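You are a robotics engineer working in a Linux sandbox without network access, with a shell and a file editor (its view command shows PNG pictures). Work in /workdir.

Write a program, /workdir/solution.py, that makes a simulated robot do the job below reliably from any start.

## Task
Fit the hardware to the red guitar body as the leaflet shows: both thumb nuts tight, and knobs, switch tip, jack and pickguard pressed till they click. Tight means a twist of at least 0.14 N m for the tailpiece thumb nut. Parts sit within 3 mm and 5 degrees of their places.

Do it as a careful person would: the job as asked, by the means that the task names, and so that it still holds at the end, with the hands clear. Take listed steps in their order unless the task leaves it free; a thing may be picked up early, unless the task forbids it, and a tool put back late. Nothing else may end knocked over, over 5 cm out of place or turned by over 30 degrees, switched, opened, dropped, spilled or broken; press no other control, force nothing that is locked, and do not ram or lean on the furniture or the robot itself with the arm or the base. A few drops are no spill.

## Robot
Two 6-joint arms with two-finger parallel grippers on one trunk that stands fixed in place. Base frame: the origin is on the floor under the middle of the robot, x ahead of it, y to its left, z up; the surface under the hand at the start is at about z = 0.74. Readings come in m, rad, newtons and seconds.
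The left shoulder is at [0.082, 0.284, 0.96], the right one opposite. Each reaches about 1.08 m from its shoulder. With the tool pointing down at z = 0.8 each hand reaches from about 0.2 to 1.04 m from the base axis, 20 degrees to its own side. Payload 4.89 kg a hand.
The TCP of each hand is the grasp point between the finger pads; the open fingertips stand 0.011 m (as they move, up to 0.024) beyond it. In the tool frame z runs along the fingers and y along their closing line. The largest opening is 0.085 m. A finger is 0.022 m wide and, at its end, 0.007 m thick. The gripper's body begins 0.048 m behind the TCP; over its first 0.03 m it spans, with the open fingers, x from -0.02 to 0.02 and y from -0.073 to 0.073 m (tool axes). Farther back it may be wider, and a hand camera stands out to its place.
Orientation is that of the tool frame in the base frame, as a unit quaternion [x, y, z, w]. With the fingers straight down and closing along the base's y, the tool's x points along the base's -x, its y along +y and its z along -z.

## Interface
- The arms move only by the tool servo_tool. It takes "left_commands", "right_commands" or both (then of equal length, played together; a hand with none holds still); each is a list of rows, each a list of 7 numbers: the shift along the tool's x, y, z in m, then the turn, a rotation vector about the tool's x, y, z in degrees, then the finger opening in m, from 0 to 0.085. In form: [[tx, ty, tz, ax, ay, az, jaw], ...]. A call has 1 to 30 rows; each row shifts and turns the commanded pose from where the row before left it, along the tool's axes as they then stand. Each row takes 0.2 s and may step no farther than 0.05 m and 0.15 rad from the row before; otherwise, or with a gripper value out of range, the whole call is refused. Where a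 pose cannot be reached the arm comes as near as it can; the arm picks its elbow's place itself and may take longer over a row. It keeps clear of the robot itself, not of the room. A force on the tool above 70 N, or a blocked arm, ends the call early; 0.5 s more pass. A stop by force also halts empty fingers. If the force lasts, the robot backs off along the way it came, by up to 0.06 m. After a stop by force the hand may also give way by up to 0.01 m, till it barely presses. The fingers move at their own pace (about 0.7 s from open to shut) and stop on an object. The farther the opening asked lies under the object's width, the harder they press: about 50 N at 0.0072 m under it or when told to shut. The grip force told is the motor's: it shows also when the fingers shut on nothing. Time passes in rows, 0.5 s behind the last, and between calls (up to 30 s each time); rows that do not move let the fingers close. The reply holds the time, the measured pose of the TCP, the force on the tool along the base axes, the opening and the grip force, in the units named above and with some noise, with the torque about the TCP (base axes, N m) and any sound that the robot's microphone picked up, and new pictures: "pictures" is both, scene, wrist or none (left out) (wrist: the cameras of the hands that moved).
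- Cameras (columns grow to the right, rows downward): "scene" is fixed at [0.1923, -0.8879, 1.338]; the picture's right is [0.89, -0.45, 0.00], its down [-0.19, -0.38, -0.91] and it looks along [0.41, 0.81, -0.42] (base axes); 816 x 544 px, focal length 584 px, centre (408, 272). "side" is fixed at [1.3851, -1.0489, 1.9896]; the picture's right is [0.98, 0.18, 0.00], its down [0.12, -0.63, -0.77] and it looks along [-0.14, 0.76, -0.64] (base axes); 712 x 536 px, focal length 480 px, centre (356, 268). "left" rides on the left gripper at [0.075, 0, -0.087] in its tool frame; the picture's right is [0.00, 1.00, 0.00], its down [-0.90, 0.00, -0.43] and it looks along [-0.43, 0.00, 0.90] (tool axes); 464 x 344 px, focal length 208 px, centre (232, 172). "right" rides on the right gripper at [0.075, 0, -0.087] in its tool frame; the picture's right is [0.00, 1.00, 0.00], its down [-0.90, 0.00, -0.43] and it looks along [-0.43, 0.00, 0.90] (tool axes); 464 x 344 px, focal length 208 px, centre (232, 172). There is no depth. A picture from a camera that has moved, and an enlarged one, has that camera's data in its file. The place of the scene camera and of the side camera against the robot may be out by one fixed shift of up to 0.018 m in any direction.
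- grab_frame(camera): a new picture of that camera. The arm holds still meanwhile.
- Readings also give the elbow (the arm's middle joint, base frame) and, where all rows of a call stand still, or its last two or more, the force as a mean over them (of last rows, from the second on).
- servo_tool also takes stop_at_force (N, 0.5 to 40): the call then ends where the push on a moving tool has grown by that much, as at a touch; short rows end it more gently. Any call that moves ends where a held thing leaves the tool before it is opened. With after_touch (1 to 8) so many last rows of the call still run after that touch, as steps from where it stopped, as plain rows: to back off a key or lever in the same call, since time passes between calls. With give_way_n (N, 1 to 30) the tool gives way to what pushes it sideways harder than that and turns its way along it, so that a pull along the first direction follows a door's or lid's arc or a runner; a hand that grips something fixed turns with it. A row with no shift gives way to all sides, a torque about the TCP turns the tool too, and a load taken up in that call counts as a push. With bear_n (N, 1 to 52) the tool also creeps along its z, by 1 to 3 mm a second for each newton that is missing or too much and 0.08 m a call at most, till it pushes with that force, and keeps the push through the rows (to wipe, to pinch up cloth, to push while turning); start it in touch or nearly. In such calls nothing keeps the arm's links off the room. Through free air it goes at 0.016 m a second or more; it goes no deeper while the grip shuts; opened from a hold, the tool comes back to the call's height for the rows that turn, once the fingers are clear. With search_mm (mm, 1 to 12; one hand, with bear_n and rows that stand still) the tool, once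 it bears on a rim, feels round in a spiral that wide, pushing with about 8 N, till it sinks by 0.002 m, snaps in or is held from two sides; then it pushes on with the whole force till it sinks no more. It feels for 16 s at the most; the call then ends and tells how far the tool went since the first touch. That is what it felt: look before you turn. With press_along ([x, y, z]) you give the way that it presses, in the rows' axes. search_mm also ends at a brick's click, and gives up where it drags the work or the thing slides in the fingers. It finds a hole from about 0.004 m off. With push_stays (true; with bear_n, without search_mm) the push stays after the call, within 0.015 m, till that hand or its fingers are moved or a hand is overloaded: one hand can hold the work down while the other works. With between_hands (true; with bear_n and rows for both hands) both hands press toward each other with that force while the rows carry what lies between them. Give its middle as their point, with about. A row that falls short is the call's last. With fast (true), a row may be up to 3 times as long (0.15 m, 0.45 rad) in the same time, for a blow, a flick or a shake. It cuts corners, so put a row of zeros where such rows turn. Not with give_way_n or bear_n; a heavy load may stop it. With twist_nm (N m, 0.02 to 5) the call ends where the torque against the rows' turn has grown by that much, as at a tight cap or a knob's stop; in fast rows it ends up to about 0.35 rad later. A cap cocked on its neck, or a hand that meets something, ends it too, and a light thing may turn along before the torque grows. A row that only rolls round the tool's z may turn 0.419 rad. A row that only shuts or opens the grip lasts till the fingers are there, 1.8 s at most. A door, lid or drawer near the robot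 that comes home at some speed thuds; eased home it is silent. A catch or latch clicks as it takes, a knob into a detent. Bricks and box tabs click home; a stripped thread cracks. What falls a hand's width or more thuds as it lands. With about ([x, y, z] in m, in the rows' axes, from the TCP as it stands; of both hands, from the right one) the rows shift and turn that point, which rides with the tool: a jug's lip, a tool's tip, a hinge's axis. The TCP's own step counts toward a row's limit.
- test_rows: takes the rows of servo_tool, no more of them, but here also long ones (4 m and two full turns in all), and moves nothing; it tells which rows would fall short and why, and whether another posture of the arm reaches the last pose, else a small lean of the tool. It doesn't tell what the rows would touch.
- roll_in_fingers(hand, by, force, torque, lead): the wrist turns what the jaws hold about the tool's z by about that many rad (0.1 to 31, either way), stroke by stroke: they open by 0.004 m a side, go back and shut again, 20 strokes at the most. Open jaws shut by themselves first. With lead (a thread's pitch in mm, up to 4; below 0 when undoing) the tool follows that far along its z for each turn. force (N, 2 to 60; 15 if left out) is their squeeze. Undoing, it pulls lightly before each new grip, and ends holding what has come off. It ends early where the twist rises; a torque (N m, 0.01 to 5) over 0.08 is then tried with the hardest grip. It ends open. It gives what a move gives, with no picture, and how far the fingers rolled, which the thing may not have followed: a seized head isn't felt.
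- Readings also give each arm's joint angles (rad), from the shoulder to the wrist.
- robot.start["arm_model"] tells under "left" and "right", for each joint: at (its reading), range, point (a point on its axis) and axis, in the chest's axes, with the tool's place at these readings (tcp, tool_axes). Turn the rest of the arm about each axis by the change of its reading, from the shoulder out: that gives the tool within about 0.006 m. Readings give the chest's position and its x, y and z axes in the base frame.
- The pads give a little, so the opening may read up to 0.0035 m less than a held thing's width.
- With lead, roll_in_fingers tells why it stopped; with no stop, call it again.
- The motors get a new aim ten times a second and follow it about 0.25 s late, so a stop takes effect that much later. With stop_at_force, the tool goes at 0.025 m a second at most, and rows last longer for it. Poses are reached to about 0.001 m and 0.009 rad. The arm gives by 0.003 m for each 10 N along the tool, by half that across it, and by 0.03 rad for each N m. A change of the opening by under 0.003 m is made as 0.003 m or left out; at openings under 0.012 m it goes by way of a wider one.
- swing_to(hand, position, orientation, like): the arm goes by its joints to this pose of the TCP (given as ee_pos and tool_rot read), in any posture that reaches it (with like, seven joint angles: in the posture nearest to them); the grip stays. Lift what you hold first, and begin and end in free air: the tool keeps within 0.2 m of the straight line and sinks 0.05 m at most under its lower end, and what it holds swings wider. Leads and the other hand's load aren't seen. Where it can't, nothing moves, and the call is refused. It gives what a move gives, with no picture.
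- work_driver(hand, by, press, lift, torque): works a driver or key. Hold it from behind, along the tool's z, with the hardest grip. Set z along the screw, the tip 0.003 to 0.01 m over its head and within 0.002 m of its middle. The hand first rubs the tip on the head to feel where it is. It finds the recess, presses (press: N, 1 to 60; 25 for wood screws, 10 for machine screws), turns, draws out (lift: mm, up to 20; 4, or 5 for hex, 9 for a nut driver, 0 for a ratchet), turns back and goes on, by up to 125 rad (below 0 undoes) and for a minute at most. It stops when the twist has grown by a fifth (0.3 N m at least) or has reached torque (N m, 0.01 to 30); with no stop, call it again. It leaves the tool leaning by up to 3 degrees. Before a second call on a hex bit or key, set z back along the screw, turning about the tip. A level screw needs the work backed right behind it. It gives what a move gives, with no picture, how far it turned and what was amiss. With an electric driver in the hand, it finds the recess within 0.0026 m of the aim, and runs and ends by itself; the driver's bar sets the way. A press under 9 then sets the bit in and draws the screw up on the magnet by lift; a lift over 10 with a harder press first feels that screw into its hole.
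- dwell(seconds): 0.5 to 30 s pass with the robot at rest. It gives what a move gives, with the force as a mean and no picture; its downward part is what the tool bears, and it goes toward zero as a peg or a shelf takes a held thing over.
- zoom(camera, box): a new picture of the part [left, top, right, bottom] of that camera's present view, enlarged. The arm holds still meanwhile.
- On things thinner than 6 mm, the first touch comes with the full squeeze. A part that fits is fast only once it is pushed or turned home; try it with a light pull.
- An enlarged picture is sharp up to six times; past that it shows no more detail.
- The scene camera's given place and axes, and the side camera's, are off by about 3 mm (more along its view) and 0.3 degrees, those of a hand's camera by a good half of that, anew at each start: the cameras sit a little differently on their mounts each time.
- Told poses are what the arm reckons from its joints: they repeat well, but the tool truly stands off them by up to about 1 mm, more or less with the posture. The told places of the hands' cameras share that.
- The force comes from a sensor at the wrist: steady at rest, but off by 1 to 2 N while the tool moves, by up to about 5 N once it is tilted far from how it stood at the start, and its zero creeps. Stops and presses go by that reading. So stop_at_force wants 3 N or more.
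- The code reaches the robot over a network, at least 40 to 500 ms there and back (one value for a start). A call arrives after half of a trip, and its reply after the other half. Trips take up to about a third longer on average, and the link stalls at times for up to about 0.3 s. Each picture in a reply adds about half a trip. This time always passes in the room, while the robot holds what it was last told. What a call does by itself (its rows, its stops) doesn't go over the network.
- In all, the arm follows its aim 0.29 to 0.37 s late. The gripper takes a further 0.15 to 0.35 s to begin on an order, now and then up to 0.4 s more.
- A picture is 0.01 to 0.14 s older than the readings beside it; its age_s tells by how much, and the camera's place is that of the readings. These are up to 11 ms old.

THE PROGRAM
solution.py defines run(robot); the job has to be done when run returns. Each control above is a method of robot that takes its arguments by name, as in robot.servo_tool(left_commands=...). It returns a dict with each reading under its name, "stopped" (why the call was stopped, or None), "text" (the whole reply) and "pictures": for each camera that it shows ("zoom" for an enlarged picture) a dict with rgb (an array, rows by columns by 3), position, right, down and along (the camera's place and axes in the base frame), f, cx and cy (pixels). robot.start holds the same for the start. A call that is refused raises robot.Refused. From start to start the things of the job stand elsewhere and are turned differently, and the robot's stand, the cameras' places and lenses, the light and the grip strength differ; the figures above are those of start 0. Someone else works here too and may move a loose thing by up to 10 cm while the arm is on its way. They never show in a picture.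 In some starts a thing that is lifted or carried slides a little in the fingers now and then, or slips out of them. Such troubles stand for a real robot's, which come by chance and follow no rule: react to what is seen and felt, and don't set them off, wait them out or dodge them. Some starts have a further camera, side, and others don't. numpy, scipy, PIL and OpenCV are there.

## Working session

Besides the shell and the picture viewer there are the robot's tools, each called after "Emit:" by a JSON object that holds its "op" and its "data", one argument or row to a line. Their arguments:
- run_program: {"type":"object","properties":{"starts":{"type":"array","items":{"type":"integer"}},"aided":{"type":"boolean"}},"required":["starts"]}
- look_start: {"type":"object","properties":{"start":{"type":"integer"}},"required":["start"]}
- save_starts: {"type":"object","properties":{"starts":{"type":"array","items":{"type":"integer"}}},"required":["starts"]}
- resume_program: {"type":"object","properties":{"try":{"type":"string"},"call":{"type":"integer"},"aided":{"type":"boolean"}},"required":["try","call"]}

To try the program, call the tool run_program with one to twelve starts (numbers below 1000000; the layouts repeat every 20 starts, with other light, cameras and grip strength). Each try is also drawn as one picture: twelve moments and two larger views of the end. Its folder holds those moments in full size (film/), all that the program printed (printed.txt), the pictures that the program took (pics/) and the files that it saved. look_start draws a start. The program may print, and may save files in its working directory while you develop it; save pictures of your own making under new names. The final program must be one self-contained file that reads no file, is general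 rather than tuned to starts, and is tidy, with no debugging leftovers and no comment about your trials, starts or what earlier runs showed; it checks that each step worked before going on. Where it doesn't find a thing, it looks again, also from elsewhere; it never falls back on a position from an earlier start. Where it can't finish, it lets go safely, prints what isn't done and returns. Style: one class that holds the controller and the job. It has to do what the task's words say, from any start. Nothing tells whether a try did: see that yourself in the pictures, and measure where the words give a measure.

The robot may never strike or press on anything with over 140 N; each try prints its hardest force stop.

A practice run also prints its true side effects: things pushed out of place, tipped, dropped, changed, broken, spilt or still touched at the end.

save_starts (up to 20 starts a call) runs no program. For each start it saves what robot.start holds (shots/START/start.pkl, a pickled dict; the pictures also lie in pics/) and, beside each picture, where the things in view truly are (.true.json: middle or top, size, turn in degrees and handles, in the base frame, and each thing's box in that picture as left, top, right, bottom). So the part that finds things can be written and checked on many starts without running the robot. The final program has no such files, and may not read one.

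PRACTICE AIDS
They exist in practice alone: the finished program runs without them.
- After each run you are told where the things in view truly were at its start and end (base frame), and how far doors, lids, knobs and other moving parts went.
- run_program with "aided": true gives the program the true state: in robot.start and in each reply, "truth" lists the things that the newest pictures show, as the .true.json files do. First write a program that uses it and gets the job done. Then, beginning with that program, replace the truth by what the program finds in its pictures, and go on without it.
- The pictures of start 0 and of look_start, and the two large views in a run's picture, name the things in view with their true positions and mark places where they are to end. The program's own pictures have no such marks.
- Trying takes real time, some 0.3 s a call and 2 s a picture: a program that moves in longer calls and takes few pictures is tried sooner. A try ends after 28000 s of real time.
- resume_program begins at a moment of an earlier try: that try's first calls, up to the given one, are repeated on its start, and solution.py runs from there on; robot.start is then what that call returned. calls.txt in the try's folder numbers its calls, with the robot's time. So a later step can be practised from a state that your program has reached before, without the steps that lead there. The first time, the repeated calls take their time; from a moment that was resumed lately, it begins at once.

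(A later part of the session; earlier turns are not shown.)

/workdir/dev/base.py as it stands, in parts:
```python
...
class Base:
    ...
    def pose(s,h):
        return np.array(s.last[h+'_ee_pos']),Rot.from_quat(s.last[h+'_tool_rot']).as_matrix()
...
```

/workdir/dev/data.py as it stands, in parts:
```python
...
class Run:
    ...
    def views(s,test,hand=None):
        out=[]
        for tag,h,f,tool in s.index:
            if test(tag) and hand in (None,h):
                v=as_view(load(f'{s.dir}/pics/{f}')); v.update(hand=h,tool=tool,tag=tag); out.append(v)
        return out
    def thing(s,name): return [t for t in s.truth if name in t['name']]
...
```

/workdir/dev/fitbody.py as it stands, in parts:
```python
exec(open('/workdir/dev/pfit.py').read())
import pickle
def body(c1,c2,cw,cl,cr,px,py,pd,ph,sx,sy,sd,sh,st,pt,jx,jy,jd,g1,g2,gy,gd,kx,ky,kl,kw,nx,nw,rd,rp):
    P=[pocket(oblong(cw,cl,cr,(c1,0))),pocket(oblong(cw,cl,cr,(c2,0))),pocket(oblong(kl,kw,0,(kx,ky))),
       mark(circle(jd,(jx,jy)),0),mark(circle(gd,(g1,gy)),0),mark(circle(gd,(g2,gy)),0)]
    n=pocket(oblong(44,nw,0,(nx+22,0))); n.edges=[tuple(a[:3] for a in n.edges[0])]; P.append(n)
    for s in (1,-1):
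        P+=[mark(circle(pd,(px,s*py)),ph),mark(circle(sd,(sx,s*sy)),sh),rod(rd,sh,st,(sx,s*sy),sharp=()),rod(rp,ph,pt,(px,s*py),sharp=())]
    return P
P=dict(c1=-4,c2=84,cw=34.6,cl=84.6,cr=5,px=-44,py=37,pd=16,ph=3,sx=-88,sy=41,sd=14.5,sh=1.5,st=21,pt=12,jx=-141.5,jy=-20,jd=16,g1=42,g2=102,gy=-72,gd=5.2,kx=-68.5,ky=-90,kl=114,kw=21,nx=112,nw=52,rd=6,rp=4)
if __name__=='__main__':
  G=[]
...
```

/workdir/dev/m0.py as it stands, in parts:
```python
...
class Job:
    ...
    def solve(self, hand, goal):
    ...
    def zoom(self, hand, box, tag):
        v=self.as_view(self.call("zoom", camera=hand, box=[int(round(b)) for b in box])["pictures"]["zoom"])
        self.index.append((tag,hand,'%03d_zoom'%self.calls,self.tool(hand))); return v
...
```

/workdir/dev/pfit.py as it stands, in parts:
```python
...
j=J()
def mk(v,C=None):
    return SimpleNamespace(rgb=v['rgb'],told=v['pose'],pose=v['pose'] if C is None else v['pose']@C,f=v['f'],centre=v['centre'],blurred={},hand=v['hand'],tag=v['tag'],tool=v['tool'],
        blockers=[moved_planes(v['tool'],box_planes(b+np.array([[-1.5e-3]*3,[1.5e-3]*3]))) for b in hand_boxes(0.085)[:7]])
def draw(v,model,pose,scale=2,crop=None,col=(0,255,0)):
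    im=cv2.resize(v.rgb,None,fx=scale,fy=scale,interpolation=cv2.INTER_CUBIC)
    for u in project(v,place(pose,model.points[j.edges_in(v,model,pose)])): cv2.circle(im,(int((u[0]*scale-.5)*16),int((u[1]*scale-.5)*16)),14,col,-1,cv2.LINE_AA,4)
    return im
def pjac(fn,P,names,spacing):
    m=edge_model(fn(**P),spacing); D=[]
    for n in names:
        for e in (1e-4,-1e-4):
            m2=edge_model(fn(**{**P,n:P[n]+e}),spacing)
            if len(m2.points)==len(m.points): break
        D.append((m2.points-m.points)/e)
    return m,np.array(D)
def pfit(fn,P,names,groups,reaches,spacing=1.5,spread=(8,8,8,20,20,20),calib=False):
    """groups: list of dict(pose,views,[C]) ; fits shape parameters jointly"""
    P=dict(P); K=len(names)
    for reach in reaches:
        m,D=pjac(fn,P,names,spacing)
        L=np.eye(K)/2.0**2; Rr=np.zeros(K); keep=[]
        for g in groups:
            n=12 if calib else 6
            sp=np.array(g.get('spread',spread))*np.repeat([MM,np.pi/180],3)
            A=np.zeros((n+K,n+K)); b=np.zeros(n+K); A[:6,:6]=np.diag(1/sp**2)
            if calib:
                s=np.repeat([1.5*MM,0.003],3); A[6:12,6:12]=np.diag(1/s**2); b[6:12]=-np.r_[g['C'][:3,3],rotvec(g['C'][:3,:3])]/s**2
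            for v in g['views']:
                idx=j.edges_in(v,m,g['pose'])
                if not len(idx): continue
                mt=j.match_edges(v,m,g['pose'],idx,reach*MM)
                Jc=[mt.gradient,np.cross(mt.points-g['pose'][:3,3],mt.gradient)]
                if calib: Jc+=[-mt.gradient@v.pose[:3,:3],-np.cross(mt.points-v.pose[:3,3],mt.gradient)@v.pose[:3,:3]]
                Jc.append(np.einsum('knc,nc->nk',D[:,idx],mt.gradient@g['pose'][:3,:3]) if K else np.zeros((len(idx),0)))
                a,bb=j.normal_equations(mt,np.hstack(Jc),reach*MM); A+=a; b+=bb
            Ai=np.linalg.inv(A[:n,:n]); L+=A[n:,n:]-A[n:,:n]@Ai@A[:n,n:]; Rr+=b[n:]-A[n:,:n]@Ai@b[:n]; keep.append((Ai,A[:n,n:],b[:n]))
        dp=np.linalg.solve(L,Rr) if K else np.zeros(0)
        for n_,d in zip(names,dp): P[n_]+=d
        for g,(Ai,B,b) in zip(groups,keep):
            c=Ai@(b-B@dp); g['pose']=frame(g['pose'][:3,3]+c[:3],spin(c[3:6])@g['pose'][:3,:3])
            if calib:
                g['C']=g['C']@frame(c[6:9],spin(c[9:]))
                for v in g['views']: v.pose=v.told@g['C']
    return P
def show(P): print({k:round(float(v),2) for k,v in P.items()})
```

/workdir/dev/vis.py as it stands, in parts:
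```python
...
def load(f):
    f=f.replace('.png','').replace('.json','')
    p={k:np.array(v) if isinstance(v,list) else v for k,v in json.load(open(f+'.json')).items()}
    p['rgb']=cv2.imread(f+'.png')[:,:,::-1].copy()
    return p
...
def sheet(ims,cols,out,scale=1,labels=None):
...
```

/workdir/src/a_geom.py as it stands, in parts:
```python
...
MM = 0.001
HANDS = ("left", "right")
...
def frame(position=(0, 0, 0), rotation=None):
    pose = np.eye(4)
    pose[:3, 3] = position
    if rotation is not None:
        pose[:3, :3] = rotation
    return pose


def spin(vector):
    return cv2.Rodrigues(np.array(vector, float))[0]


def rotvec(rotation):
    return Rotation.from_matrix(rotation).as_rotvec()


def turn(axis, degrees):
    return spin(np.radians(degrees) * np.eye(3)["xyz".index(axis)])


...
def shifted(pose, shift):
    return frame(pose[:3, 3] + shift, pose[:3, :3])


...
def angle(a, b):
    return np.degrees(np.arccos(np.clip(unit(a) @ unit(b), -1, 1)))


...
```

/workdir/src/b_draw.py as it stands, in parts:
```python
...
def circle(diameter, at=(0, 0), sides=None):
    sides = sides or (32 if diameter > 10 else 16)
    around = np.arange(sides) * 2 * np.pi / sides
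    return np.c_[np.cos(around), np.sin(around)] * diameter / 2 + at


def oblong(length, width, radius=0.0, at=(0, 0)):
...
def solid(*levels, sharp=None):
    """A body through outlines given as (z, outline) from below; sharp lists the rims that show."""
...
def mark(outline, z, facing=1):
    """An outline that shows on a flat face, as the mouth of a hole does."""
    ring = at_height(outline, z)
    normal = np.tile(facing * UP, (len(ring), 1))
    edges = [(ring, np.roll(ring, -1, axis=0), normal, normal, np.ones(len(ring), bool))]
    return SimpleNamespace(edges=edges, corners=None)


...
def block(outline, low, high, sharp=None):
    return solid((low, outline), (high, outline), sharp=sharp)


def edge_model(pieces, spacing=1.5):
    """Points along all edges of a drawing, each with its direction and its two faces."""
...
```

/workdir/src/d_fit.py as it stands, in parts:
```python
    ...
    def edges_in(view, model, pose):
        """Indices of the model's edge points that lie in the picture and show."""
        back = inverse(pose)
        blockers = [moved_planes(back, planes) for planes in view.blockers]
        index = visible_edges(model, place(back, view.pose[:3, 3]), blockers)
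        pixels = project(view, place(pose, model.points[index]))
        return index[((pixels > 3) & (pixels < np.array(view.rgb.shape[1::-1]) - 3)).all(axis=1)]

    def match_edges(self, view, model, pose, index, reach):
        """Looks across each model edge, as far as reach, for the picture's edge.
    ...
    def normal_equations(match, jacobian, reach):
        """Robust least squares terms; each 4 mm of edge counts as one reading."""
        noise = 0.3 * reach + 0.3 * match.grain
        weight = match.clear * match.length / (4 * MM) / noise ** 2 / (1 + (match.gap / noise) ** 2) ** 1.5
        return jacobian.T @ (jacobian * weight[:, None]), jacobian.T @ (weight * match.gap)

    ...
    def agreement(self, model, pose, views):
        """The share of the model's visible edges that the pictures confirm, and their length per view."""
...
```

View /workdir/view/a.png

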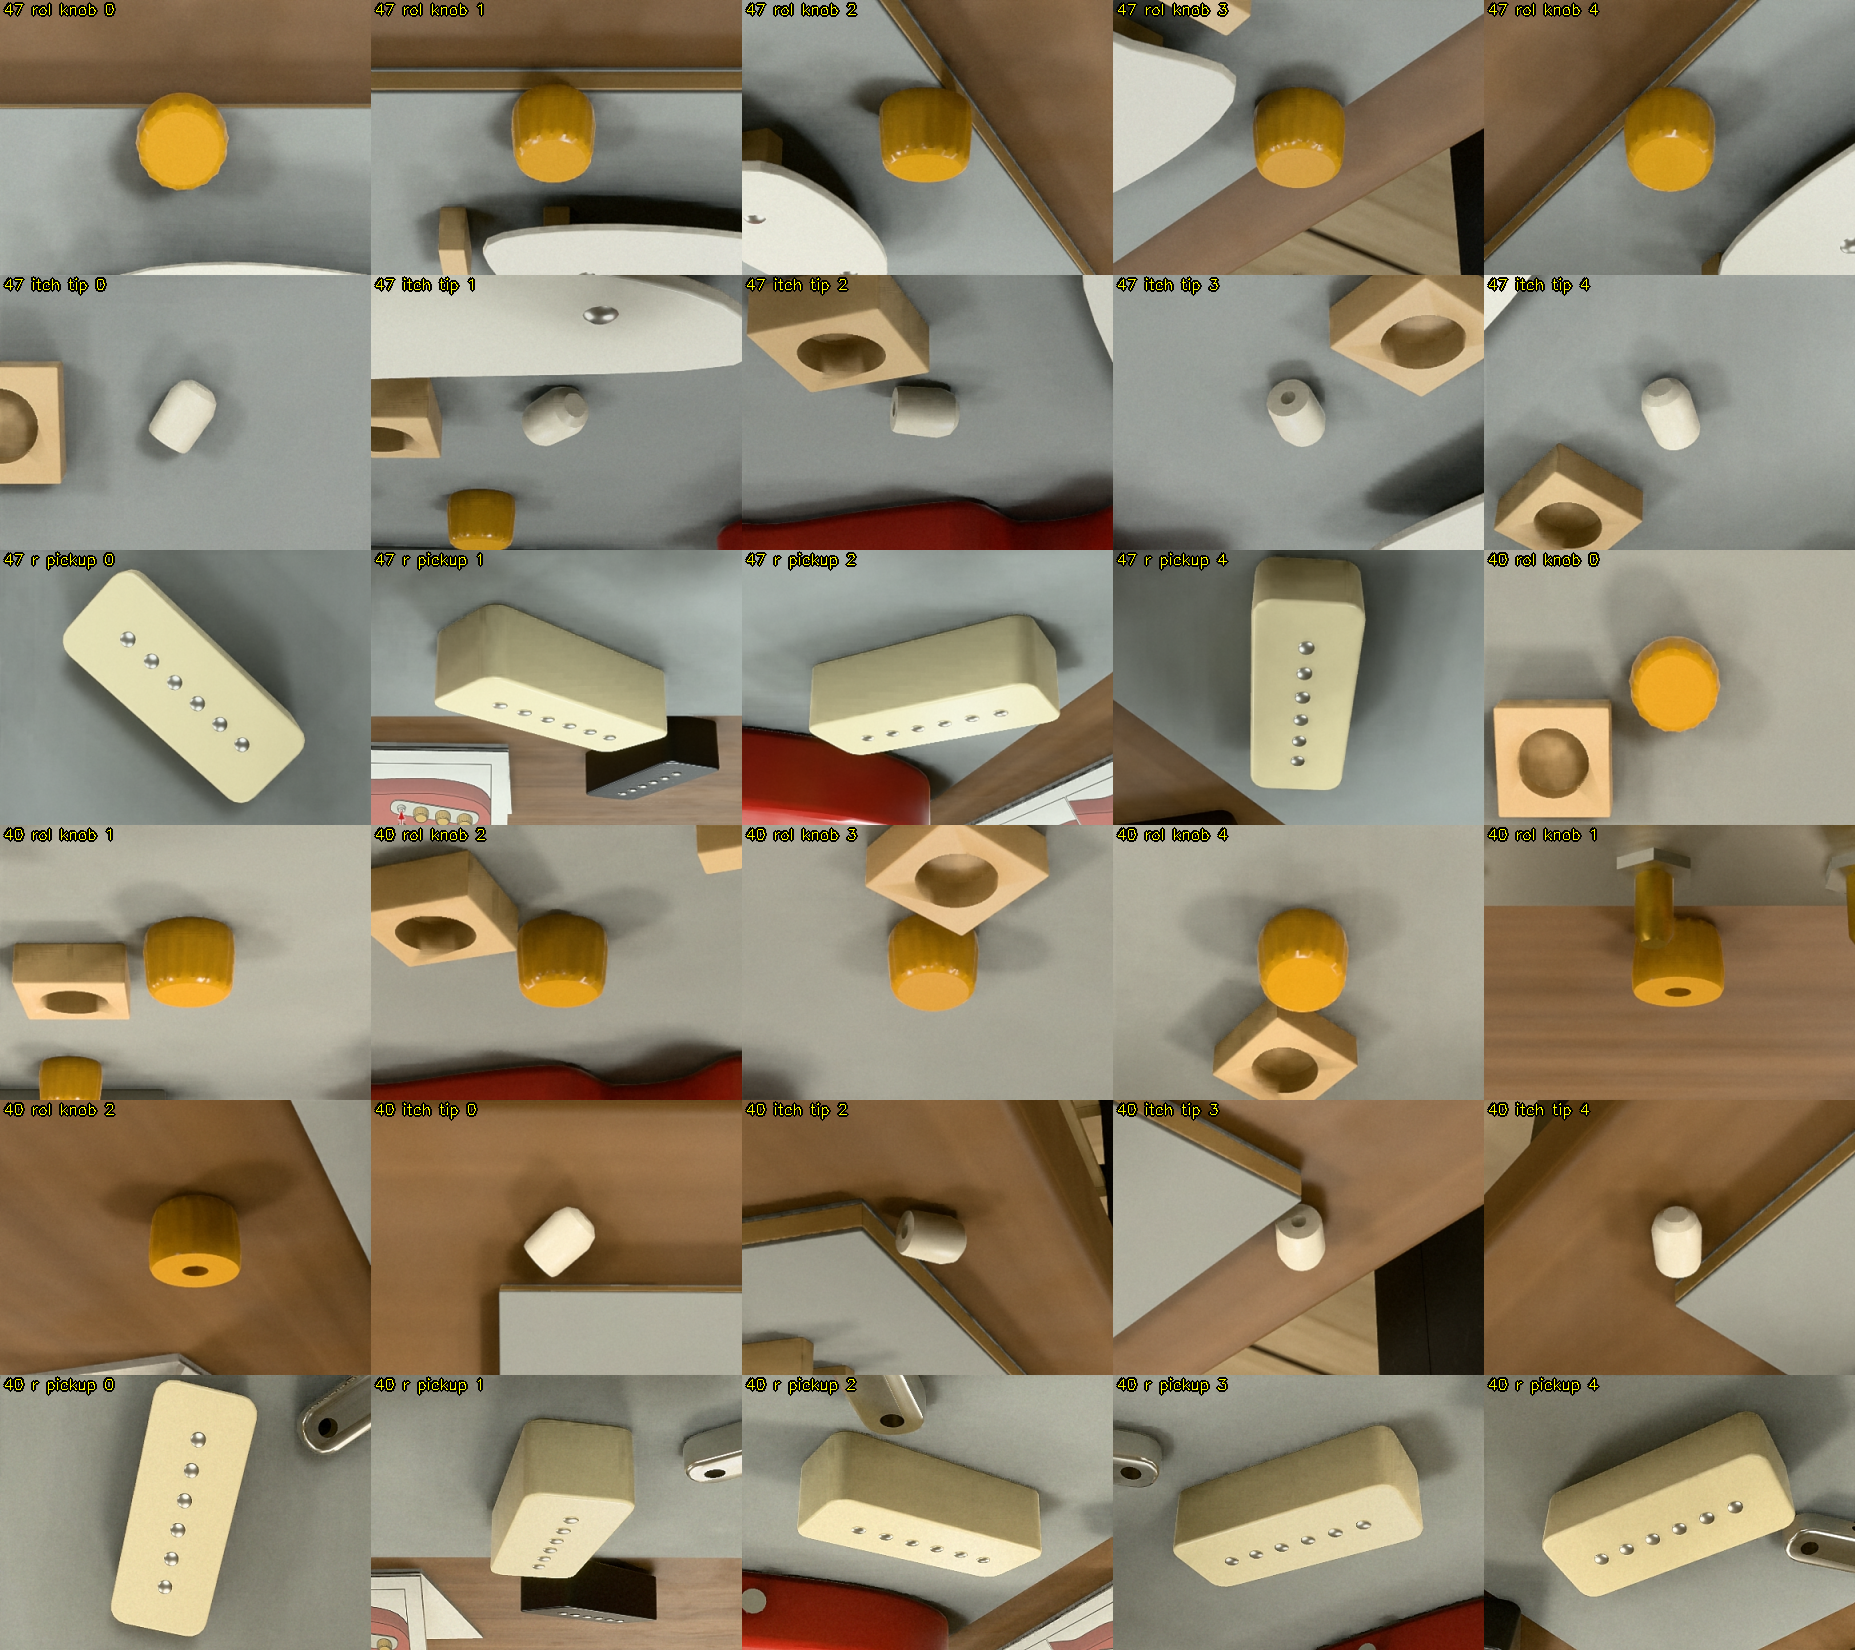

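View /workdir/view/b.png

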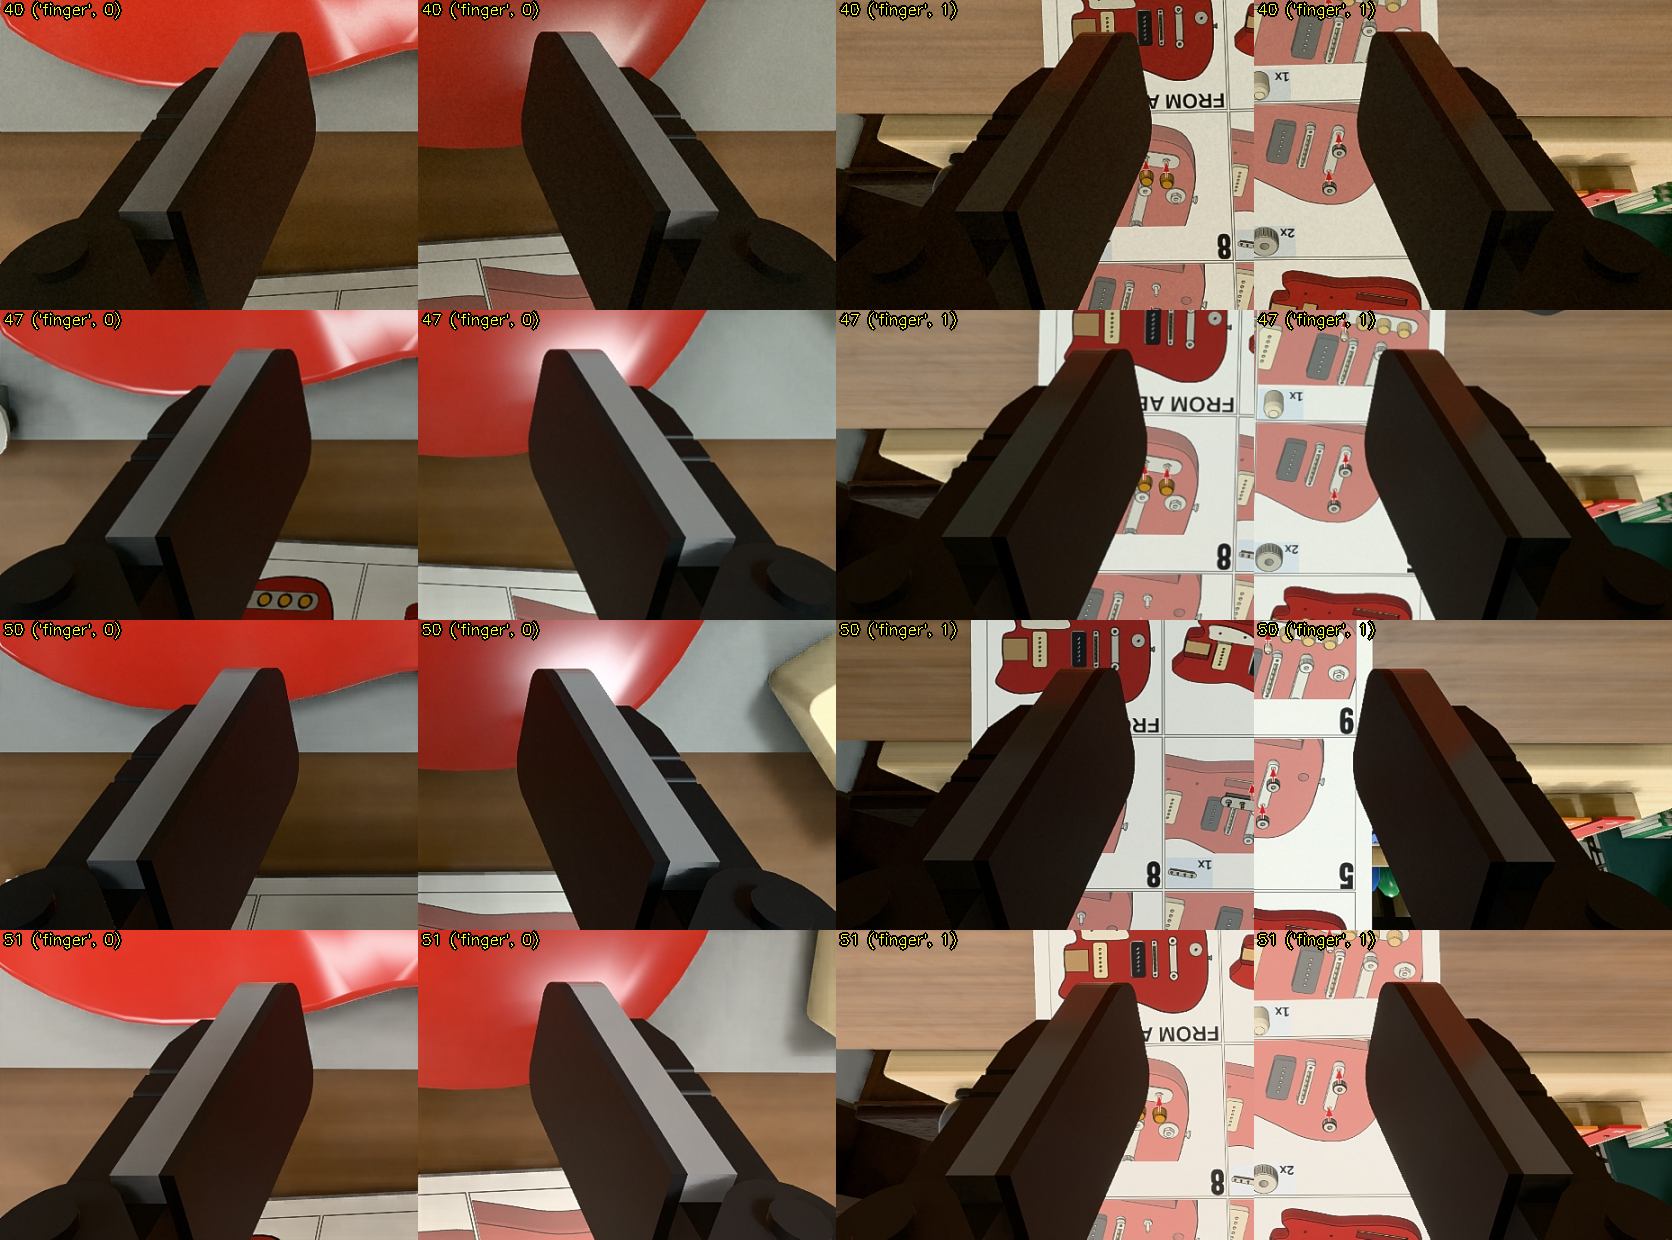

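```bash
cd /workdir && cat > dev/fitfing.py <<'E'
exec(open('/workdir/dev/pfit.py').read())
import pickle
src=open('/workdir/dev/fitbody.py').read()
exec(src[src.index('def body'):src.index('P=dict')])
PB=dict(c1=-3.7,c2=86.6,cw=34.8,cl=84.9,cr=6.3,px=-43.9,py=37.1,pd=16.5,ph=5.25,sx=-88,sy=41.2,sd=14.4,sh=3.4,st=22,pt=14.9,jx=-142.4,jy=-20,jd=15.9,g1=44.5,g2=104.8,gy=-71.3,gd=4.5,kx=-69.1,ky=-89.2,kl=114.7,kw=21.5,nx=114.8,nw=51.9,rd=6,rp=3.8)
def turned(piece,R,shift=(0,0,0)):
    e=[(a@R.T+shift,b@R.T+shift,c@R.T,d@R.T,f) for a,b,c,d,f in piece.edges]
    return SimpleNamespace(edges=e,corners=None if piece.corners is None else piece.corners@R.T+shift)
def fing(w,inner,rub,outer,tip,back,r):
    out=[]
    a=np.linspace(0,np.pi/2,5)
    prof=np.vstack([[[w/2,back]],np.c_[w/2-r+r*np.cos(a),tip-r+r*np.sin(a)],np.c_[-w/2+r-r*np.sin(a),tip-r+r*np.cos(a)],[[-w/2,back]]])
    for s in (1,-1):
        lv=[(inner,prof),(rub,prof),(outer,prof)]
        p=solid(*lv,sharp=(1,2))
        R=np.array([[1,0,0],[0,0,s],[0,1,0]],float)
        out.append(turned(p,R))
    return out
PF=dict(w=22,inner=42.6,rub=43.8,outer=49.6,tip=10.7,back=-26.8,r=3.5)
def joint(G,PB,nb,PF,nf,reaches):
    PB=dict(PB);PF=dict(PF); K=len(nb)+len(nf)
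    for reach in reaches:
        mb,Db=pjac(body,PB,nb,2.5); mf,Df=pjac(fing,PF,nf,1.0)
        L=np.eye(K)/4; Rr=np.zeros(K); keep=[]
        for g in G:
            A=np.zeros((12+K,12+K)); b=np.zeros(12+K)
            A[:6,:6]=np.diag(1/(np.array((8,8,8,.3,.3,5))*np.repeat([MM,np.pi/180],3))**2)
            s=np.repeat([1.5*MM,0.003],3); A[6:12,6:12]=np.diag(1/s**2); b[6:12]=-np.r_[g['C'][:3,3],rotvec(g['C'][:3,:3])]/s**2
            for v in g['views']:
                f=v.tag[0]=='finger'; m,pose=(mf,v.tool) if f else (mb,g['pose']); re=reach*MM*(0.5 if f else 1)
                idx=j.edges_in(v,m,pose)
                if not len(idx): continue
                mt=j.match_edges(v,m,pose,idx,re); J=np.zeros((len(idx),12+K))
                if not f: J[:,:6]=np.c_[mt.gradient,np.cross(mt.points-pose[:3,3],mt.gradient)]
                J[:,6:12]=np.c_[-mt.gradient@v.pose[:3,:3],-np.cross(mt.points-v.pose[:3,3],mt.gradient)@v.pose[:3,:3]]
                D=Df if f else Db
                if len(D): 
                    o=12+(len(nb) if f else 0); J[:,o:o+len(D)]=np.einsum('knc,nc->nk',D[:,idx],mt.gradient@pose[:3,:3])
                a,bb=j.normal_equations(mt,J,re); A+=a; b+=bb
            n=12
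            Ai=np.linalg.inv(A[:n,:n]); L+=A[n:,n:]-A[n:,:n]@Ai@A[:n,n:]; Rr+=b[n:]-A[n:,:n]@Ai@b[:n]; keep.append((Ai,A[:n,n:],b[:n]))
        dp=np.linalg.solve(L,Rr) if K else np.zeros(0)
        for n_,d in zip(nb,dp): PB[n_]+=d
        for n_,d in zip(nf,dp[len(nb):]): PF[n_]+=d
        for g,(Ai,B,b) in zip(G,keep):
            c=Ai@(b-B@dp); g['pose']=frame(g['pose'][:3,3]+c[:3],spin(c[3:6])@g['pose'][:3,:3])
            g['C']=g['C']@frame(c[6:9],spin(c[9:]))
            for v in g['views']: v.pose=v.told@g['C']
    return PB,PF
if __name__=='__main__':
  G=[]
  for s in (40,47,50,51):
    r=Run(s); B=np.array(r.thing('body')[0]['centre'])
    for h in HANDS:
        vs=[mk(v) for v in r.views(lambda t:t[0] in('cal','finger'),h)]
        for v in vs:
            if v.tag[0]=='finger': v.blockers=[]
        G.append(dict(s=s,h=h,B=B,pose=frame([B[0]+0.001,B[1]+0.006,0.7873],turn('z',-90)),C=np.eye(4),views=vs,mount=r.mount[h]))
  joint(G,PB,[],PF,[],[5,4,3,3,2,2,1.5])
  PB,PF=joint(G,PB,[k for k in PB if k!='sx'],PF,list(PF),[2,1.5,1.5,1,1,1,0.7,0.7,0.7,0.7,.5,.5,.5]); show(PB); show(PF)
  m=edge_model(body(**PB),2.5); mf=edge_model(fing(**PF),1.0)
  for g in G:
    print(g['s'],g['h'][0],len(g['views']),(g['pose'][:3,3]-g['B'])*1e3,round(g['pose'][2,3],4),np.degrees(rotvec(g['pose'][:3,:3]@turn('z',90))).round(2),'C',(g['C'][:3,3]*1e3).round(1),np.degrees(rotvec(g['C'][:3,:3])).round(2),'%.2f'%j.agreement(m,g['pose'],[v for v in g['views'] if v.tag[0]=='cal'])[0],[round(j.agreement(mf,v.tool,[v])[0],2) for v in g['views'] if v.tag[0]=='finger'])
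  pickle.dump({(g['s'],g['h']):(g['C'],g['pose']) for g in G},open('/workdir/dev/cal2.pkl','wb'))
  sheet([draw(v,mf,v.tool,1.5) for g in G[:4:2] for v in g['views'] if v.tag==('finger',0)],2,'/workdir/view/a.png')
E
time python3 dev/fitfing.py
```

```text
{'c1': -3.93, 'c2': 86.15, 'cw': 34.68, 'cl': 84.57, 'cr': 6.15, 'px': -44.0, 'py': 37.04, 'pd': 16.39, 'ph': 5.08, 'sx': -88.0, 'sy': 41.07, 'sd': 14.3, 'sh': 3.22, 'st': 21.31, 'pt': 14.65, 'jx': -142.07, 'jy': -19.94, 'jd': 16.05, 'g1': 44.12, 'g2': 104.27, 'gy': -71.09, 'gd': 4.68, 'kx': -69.12, 'ky': -89.03, 'kl': 114.54, 'kw': 21.51, 'nx': 114.3, 'nw': 51.85, 'rd': 5.89, 'rp': 3.64}
{'w': 22.05, 'inner': 42.58, 'rub': 44.0, 'outer': 49.03, 'tip': 10.36, 'back': -26.67, 'r': 4.32}
40 l 9 [1.224  4.8966 8.8755] 0.7879 [-0.07 -0.08  0.24] C [ 0.9  1.4 -2.2] [-0.05 -0.14 -0.22] 0.87 [np.float64(0.4), np.float64(0.76), np.float64(0.66), np.float64(0.77)]
40 r 9 [-0.2977  5.7212  7.3011] 0.7863 [ 0.19  0.22 -0.24] C [-1.3  0.7 -1.4] [ 0.49 -0.01  0.13] 0.88 [np.float64(0.24), np.float64(0.57), np.float64(0.82), np.float64(0.77)]
47 l 9 [0.5456 6.2314 8.6527] 0.7877 [ 0.03 -0.08  0.05] C [-1.3 -0.2  0.6] [-0.26  0.14  0.04] 0.85 [np.float64(0.72), np.float64(0.13), np.float64(0.74), np.float64(0.7)]
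47 r 9 [2.4989 5.4119 8.8396] 0.7878 [-0.09 -0.2   0.12] C [0.2 0.3 2.5] [-0.14 -0.09 -0.17] 0.86 [np.float64(0.77), np.float64(0.82), np.float64(0.82), np.float64(0.65)]
50 l 9 [2.0748 5.1455 8.8744] 0.7879 [ 0.06 -0.25 -0.18] C [ 2.4 -1.6  1.3] [-0.33 -0.2  -0.04] 0.87 [np.float64(0.82), np.float64(0.76), np.float64(0.82), np.float64(0.55)]
50 r 9 [-0.0612  5.0309  7.2913] 0.7863 [ 0.05  0.16 -0.19] C [ 0.5  0.1 -0.5] [ 0.12 -0.15  0.08] 0.85 [np.float64(0.21), np.float64(0.13), np.float64(0.73), np.float64(0.76)]
51 l 9 [0.6663 4.4704 8.5624] 0.7876 [-0.12  0.01 -0.05] C [ 0.9 -0.7  0.8] [ 0.15 -0.26 -0.08] 0.85 [np.float64(0.68), np.float64(0.82), np.float64(0.67), np.float64(0.83)]
51 r 9 [0.1297 5.5845 8.0481] 0.787 [-0.08 -0.18 -0.17] C [ 1.8  0.2 -1.4] [0.22 0.02 0.32] 0.82 [np.float64(0.25), np.float64(0.73), np.float64(0.81), np.float64(0.29)]
real	0m6.170s
user	0m9.101s
sys	0m0.280s
```

View /workdir/view/a.png

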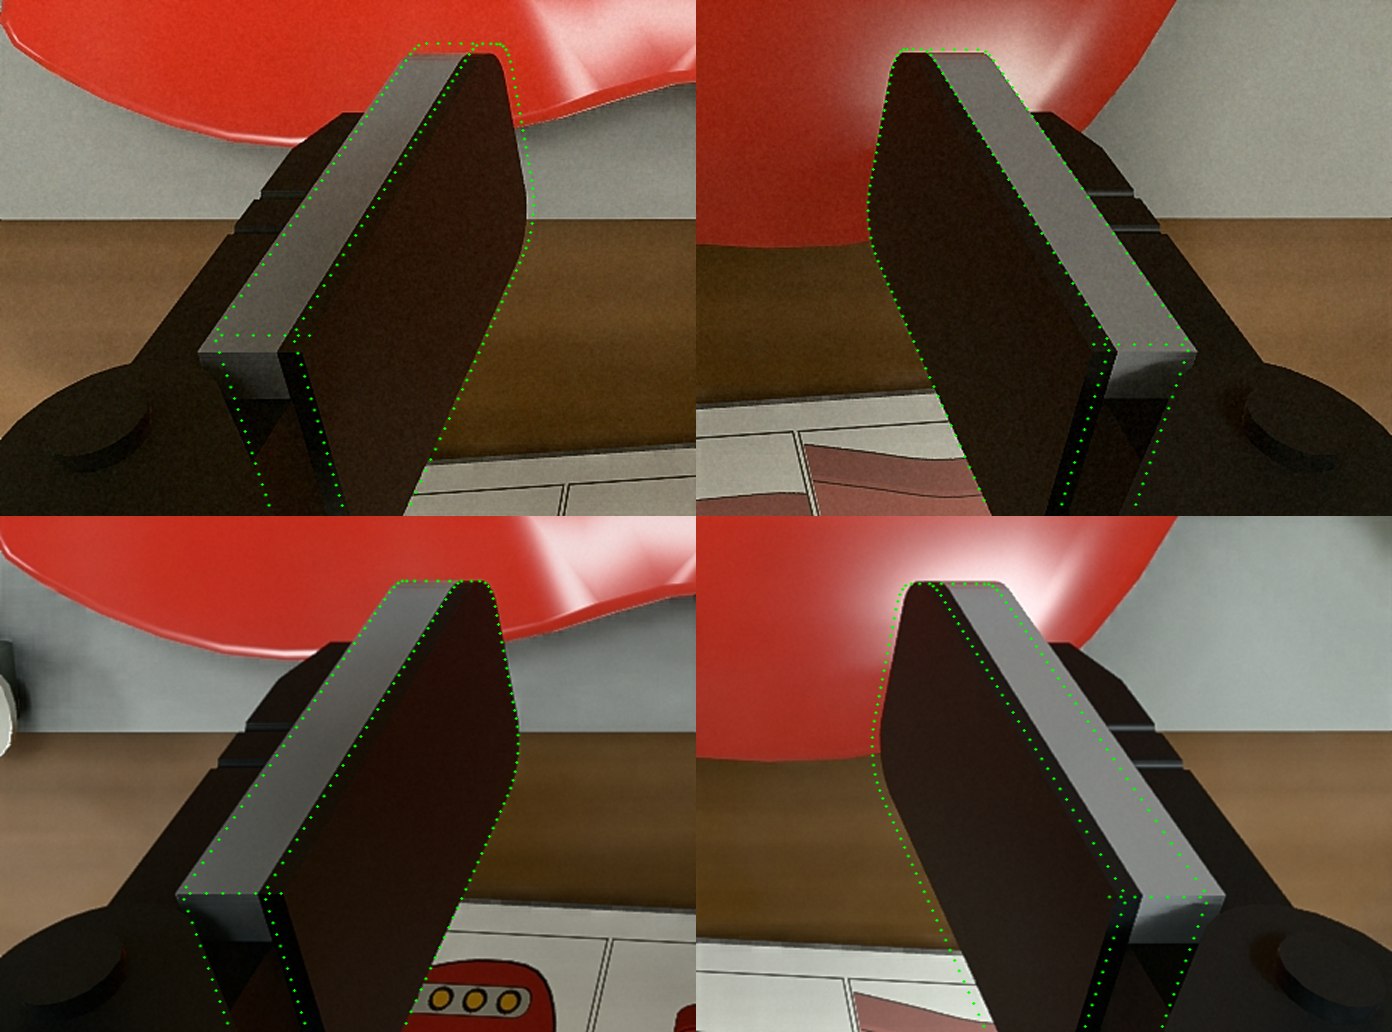

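```bash
cd /workdir && python3 - <<'E'
s=open('dev/data.py').read()
s=s.replace("v.update(hand=h,tool=tool,tag=tag)","v.update(hand=h,tool=v['pose']@np.linalg.inv(s.mount[h]),tool0=tool,tag=tag)")
open('dev/data.py','w').write(s)
E
sed -i 's/\[round(j.agreement(mf,v.tool,\[v\])\[0\],2)/[round(float(j.agreement(mf,v.tool,[v])[0]),2)/' dev/fitfing.py; python3 dev/fitfing.py; python3 - <<'E'
import sys; sys.path.insert(0,'/workdir/dev')
from data import *
r=Run(40)
for v in r.views(lambda t:t[0] in('cal','finger'),'left'): print(v['tag'],(v['tool'][:3,3]-v['tool0'][:3,3])*1e3)
import json,glob
print(open(sorted(glob.glob(r.dir+'/pics/*zoom.json'))[0]).read())
E
```

```text
{'c1': -3.87, 'c2': 86.3, 'cw': 34.71, 'cl': 84.63, 'cr': 6.15, 'px': -43.97, 'py': 37.08, 'pd': 16.4, 'ph': 5.08, 'sx': -88.0, 'sy': 41.1, 'sd': 14.31, 'sh': 3.18, 'st': 21.32, 'pt': 14.68, 'jx': -142.09, 'jy': -19.96, 'jd': 16.08, 'g1': 44.23, 'g2': 104.44, 'gy': -71.15, 'gd': 4.68, 'kx': -69.08, 'ky': -89.09, 'kl': 114.58, 'kw': 21.53, 'nx': 114.5, 'nw': 51.88, 'rd': 5.86, 'rp': 3.62}
{'w': 21.84, 'inner': 42.71, 'rub': 44.31, 'outer': 49.41, 'tip': 10.6, 'back': -26.73, 'r': 4.66}
40 l 9 [1.2829 5.0003 8.8096] 0.7878 [-0.08 -0.03  0.3 ] C [ 1.   1.6 -2.2] [-0.01 -0.15 -0.3 ] 0.87 [0.63, 0.81, 0.63, 0.81]
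40 r 9 [-0.3276  5.8956  7.5235] 0.7865 [ 0.16  0.25 -0.14] C [-1.1  1.5 -1.9] [ 0.61 -0.01  0.02] 0.87 [0.83, 0.87, 0.84, 0.86]
47 l 9 [0.5477 6.2668 8.5383] 0.7875 [ 0.06  0.   -0.04] C [-1.2  0.1  0.6] [-0.2   0.08  0.12] 0.85 [0.86, 0.73, 0.83, 0.7]
47 r 9 [2.58   5.4756 8.7401] 0.7877 [-0.09 -0.25  0.  ] C [ 0.4 -0.3  2.4] [-0.26 -0.16 -0.07] 0.86 [0.87, 0.86, 0.84, 0.85]
50 l 9 [2.0813 5.2256 8.823 ] 0.7878 [ 0.07 -0.35 -0.14] C [ 2.4 -2.4  1.1] [-0.5  -0.18 -0.07] 0.86 [0.9, 0.84, 0.84, 0.83]
50 r 9 [-0.0743  5.1981  7.4296] 0.7864 [ 0.03  0.17 -0.11] C [ 1.1  0.5 -0.8] [ 0.17 -0.22 -0.04] 0.84 [0.85, 0.87, 0.86, 0.86]
51 l 9 [0.6453 4.5065 8.5416] 0.7875 [-0.09 -0.05 -0.1 ] C [ 1.  -1.2  0.6] [ 0.05 -0.29 -0.04] 0.85 [0.8, 0.8, 0.78, 0.82]
51 r 9 [0.1653 5.6949 7.7801] 0.7868 [-0.02  0.06 -0.09] C [ 1.7  1.3 -0.9] [0.47 0.06 0.24] 0.80 [0.87, 0.88, 0.83, 0.88]
('cal', 0) [ 0.2552 -0.2058 -0.1137]
('finger', 0) [ 0.1988 -0.0019  0.1119]
('finger', 0) [ 0.1988 -0.0048  0.1119]
('cal', 1) [ 0.6117  0.171  -0.0354]
('finger', 1) [ 0.6129  0.1725 -0.0306]
('finger', 1) [ 0.6129  0.1725 -0.0306]
('cal', 2) [ 0.7927 -0.6511 -0.1141]
('cal', 3) [-0.6786 -0.667   0.1107]
('cal', 4) [ 0.0103 -1.8001 -0.1106]
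{"position": [0.7073, 0.0094, 1.036], "right": [0.0011, 1.0, -0.0012], "down": [0.9639, -0.0007, 0.2663], "along": [0.2663, -0.0015, -0.9639], "f": 415.5, "cx": 231.0, "cy": 274.0, "age_s": 0.041}
```

```bash
cd /workdir && cat > dev/fitparts.py <<'E'
exec(open('/workdir/dev/fitfing.py').read().split("if __name__")[0])
cal=pickle.load(open('/workdir/dev/cal2.pkl','rb'))
def pickup(L,W,r,lo,hi,c,pd,pp,pz):
    return [solid((lo,oblong(L,W,r)),(hi-c,oblong(L,W,r)),(hi,oblong(L-2*c,W-2*c,r-c)),sharp=(0,2))]+[mark(circle(pd,((k-2.5)*pp,0)),pz) for k in range(6)]
def bridge(L,W,r,lo,hi,c,hd,hx,sl,sw,sh,sp):
    P=[solid((lo,oblong(L,W,r)),(hi-c,oblong(L,W,r)),(hi,oblong(L-2*c,W-2*c,r-c)),sharp=(0,))]
    P+=[mark(circle(hd,(s*hx,0)),hi) for s in (1,-1)]
    P+=[solid((hi,oblong(sl,sw,0,((k-2.5)*sp,0))),(sh,oblong(sl,0.3,0,((k-2.5)*sp,0))),sharp=(0,)) for k in range(6)]
    return P
def tail(L,W,r,lo,hi,c,d,hd,hx,sd,sz,sp):
    P=[solid((lo,oblong(L,W,r)),(hi-d,oblong(L,W,r)),(hi,oblong(L-2*c,W-2*c,r-c+1e-9) if r-c>7 else oblong(L,W,r)*[(L-2*c)/L,(W-2*c)/W]),sharp=(0,))]
    P+=[mark(circle(hd,(s*hx,0)),hi) for s in (1,-1)]
    for s in (1,-1):
        P+=[turned(mark(circle(sd,((k-2.5)*sp,sz),8),W/2),np.array([[s,0,0],[0,0,-s],[0,1,0]],float)) for k in range(6)]
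    return P
def nut(D,lo,hi,c,hd):
    return [solid((lo,circle(D)),(hi-c,circle(D)),(hi,circle(D-2*c)),sharp=(0,2)),mark(circle(hd),hi),mark(circle(hd),lo,-1)]
def jack(sd,lo,fd,f0,f1,f2,hd,hi,od):
    return [rod(sd,lo,f0,sharp=(0,)),solid((f0,circle(fd)),(f1,circle(fd)),(f2,circle(19)),sharp=(0,)),rod(hd,f2,hi,sides=6),mark(circle(od),hi)]
def plate(L,W,r,bl,bw,lo,p0,p1,s0,sp,sd,st,lx,ld,lt,cd,ct):
    return [block(oblong(bl,bw),lo,p0,sharp=(0,)),block(oblong(L,W,r),p0,p1,sharp=(1,))]+[rod(sd,p1+2,st,(s0+k*sp,0),sharp=(1,)) for k in range(3)]+[rod(cd,p1,ct,(lx,0),sharp=(1,)),rod(ld,ct,lt,(lx,0),sharp=(1,))]
def knob(d0,d1,d2,lo,m,hi,hd):
    return [solid((lo,circle(d0)),(m,circle(d1)),(hi,circle(d2)),sharp=(0,2)),mark(circle(hd),lo,-1)]
def tip(d0,d1,d2,lo,l1,m,hi,hd):
    return [solid((lo,circle(d0,sides=24)),(l1,circle(d1,sides=24)),(m,circle(d1,sides=24)),(hi,circle(d2,sides=24)),sharp=(0,3)),mark(circle(hd),lo,-1)]
SP=dict(
 pickup=(pickup,dict(L=84,W=34,r=6,lo=-12.5,hi=11.5,c=0.6,pd=5,pp=10.2,pz=11.8),['lo','c'],'pickup'),
 bridge=(bridge,dict(L=87,W=13,r=4,lo=-6.5,hi=3,c=1,hd=4.4,hx=37,sl=9.4,sw=6,sh=6.5,sp=10.4),['lo','c'],'bridge'),
 tail=(tail,dict(L=100,W=18,r=7.5,lo=-5.5,hi=5.5,c=2.5,d=2.5,hd=6.6,hx=41,sd=2.4,sz=-0.5,sp=10.4),['lo'],'stop'),
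 nut=(nut,dict(D=21,lo=-5.5,hi=5.5,c=0.7,hd=6.4),['lo'],'nut'),
 jack=(jack,dict(sd=15,lo=-13.5,fd=32,f0=3.5,f1=5.5,f2=7.5,hd=17.5,hi=13.5,od=6.4),['lo','f2'],'jack'),
 plate=(plate,dict(L=132,W=29,r=13,bl=114,bw=21,lo=-15.5,p0=-1.5,p1=0.5,s0=-47,sp=32,sd=6,st=15,lx=49,ld=3,lt=15.5,cd=8,ct=6),['lo'],'plate'),
 knob=(knob,dict(d0=21,d1=22,d2=17,lo=-8,m=5.5,hi=8,hd=6),['lo'],'knob'),
 tip=(tip,dict(d0=10,d1=12,d2=7,lo=-8,l1=-6.5,m=4,hi=8,hd=3.3),['lo'],'tip'))
def groups(key,fn,P):
    G=[]; m=edge_model(fn(**P),1.0)
    for s in (40,47,50,51):
        r=Run(s)
        for t in r.thing(key):
            vs=r.views(lambda g:g[0]=='part' and g[1]==t['name'] and g[2]==tuple(t['centre']))
            if len(vs)<2: continue
            vs=[mk(v,cal[s,v['hand']][0]) for v in vs]
            if key=='tip': Rs=[turn('z',a)@turn('y',90) for a in range(0,360,20)]
            elif key=='jack': Rs=[turn('z',a) for a in range(0,60,15)]
            elif key in('nut','knob'): Rs=[np.eye(3),turn('x',180)][:1+(key=='knob')] if t['tilt']<10 or t['tilt']>170 else [turn('z',a)@turn('y',90) for a in range(0,360,20)]
            else: Rs=[turn('z',t['yaw']+a) for a in (0,90,180,270)]
            ps=[j.fit(m,frame(t['centre'],R),vs,(2.5,1.5,1)) for R in Rs]
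            sc=[j.agreement(m,p,vs)[0] for p in ps]; k=int(np.argmax(sc))
            G.append(dict(s=s,pose=ps[k],views=vs,t=t))
    return G
if __name__=='__main__':
  ims=[]
  for name in sys.argv[1:]:
    fn,P,fixed,key=SP[name]
    G=groups(key,fn,P)
    # each view gets its own small shift, since the arm stands off by up to 1 mm
    for rnd in range(3):
        P=pfit(fn,P,[k for k in P if k not in fixed],G,[1.2,1,.8,.6] if rnd==0 else [.7,.5,.5,.4],1.0)
        m=edge_model(fn(**P),1.0)
        for g in G:
            for v in g['views']:
                ax=v.pose[:3,:3]; p=j.fit(m,g['pose'],[v],(1,0.6,0.4),(g['pose'],ax,(.5,.5,.05,.02,.02,.02)))
                v.pose=shifted(v.pose,g['pose'][:3,3]-p[:3,3])
    print(name); show(P)
    for g in G: print('  ',g['s'],((g['pose'][:3,3]-g['t']['centre'])*1e3).round(1),'z %.4f'%g['pose'][2,3],'tilt %.1f'%angle(g['pose'][:3,2],UP),g['t']['tilt'],[round(float(j.agreement(m,g['pose'],[v])[0]),2) for v in g['views']])
    g=G[1 if name!='nut' else 2]
    ims+=[draw(v,m,g['pose'],2)[60:-60,80:-80] for v in g['views'][:3]]
  sheet(ims,3,'/workdir/view/a.png',0.8)
E
time python3 dev/fitparts.py pickup bridge tail nut
```

```text
pickup
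{'L': 84.77, 'W': 34.71, 'r': 6.82, 'lo': -12.5, 'hi': 10.55, 'c': 0.6, 'pd': 4.81, 'pp': 10.24, 'pz': 11.57}
   40 [ 0.2 -1.1  2.9] z 0.7639 tilt 1.1 0 [0.69, 0.66, 0.84, 0.8, 0.75]
   47 [-0.2 -0.3  2.5] z 0.7635 tilt 1.2 0 [0.8, 0.76, 0.8, 0.72]
   50 [ 0.9 -0.8  3.1] z 0.7641 tilt 1.6 0 [0.83, 0.77, 0.86]
   51 [-0.1 -1.3  2.1] z 0.7631 tilt 0.8 0 [0.67, 0.72, 0.71, 0.78]
bridge
{'L': 86.99, 'W': 12.9, 'r': 3.88, 'lo': -6.5, 'hi': 2.51, 'c': 1.0, 'hd': 4.14, 'hx': 37.1, 'sl': 9.04, 'sw': 5.78, 'sh': 6.25, 'sp': 10.21}
   40 [ 0.4 -0.9  1.3] z 0.7563 tilt 6.9 0 [0.82, 0.8, 0.72, 0.6, 0.63]
   47 [-0.   0.   1.3] z 0.7563 tilt 1.5 0 [0.81, 0.65, 0.71, 0.63, 0.81]
   50 [ 1.2 -0.7  1.4] z 0.7564 tilt 0.6 0 [0.8, 0.68, 0.8, 0.7, 0.82]
   51 [-0.1 -1.3  1. ] z 0.7560 tilt 0.3 0 [0.76, 0.73, 0.81, 0.67, 0.73]
tail
{'L': 99.81, 'W': 17.68, 'r': 8.06, 'lo': -5.5, 'hi': 6.37, 'c': 3.09, 'd': 2.44, 'hd': 6.51, 'hx': 41.14, 'sd': 2.37, 'sz': 0.31, 'sp': 10.23}
   40 [ 0.3 -1.2  0.8] z 0.7548 tilt 1.5 0 [0.71, 0.58, 0.51, 0.57, 0.53]
   47 [-0.1  0.1  0.5] z 0.7545 tilt 2.4 0 [0.51, 0.67, 0.68, 0.65, 0.67]
   50 [ 0.8 -0.7  0.3] z 0.7543 tilt 4.7 0 [0.58, 0.79, 0.66, 0.6, 0.48]
   51 [-0.3 -0.6 -0.5] z 0.7515 tilt 6.2 14 [0.62, 0.51, 0.48, 0.53, 0.65]
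nut
{'D': 21.24, 'lo': -5.5, 'hi': 4.8, 'c': 0.77, 'hd': 6.56}
   40 [ 0.1 -0.9  2.1] z 0.7561 tilt 0.3 0 [0.59, 0.87, 0.77, 0.79, 0.75]
   40 [ 0.6 -0.4  0.4] z 0.7504 tilt 88.0 90 [0.62, 0.71, 0.64, 0.61]
   47 [-0.2 -0.1  1.8] z 0.7558 tilt 0.1 0 [0.62, 0.88, 0.84, 0.8, 0.68]
   50 [ 1.  -0.6  2. ] z 0.7560 tilt 0.3 0 [0.6, 0.87, 0.83, 0.82, 0.75]
   51 [-0.4 -1.  -0. ] z 0.7500 tilt 86.7 90 [0.67, 0.67, 0.69, 0.64]
   51 [-0.1 -1.4  1.5] z 0.7555 tilt 0.3 0 [0.69, 0.77, 0.82, 0.77, 0.78]
real	0m11.935s
user	0m12.036s
sys	0m0.088s
```

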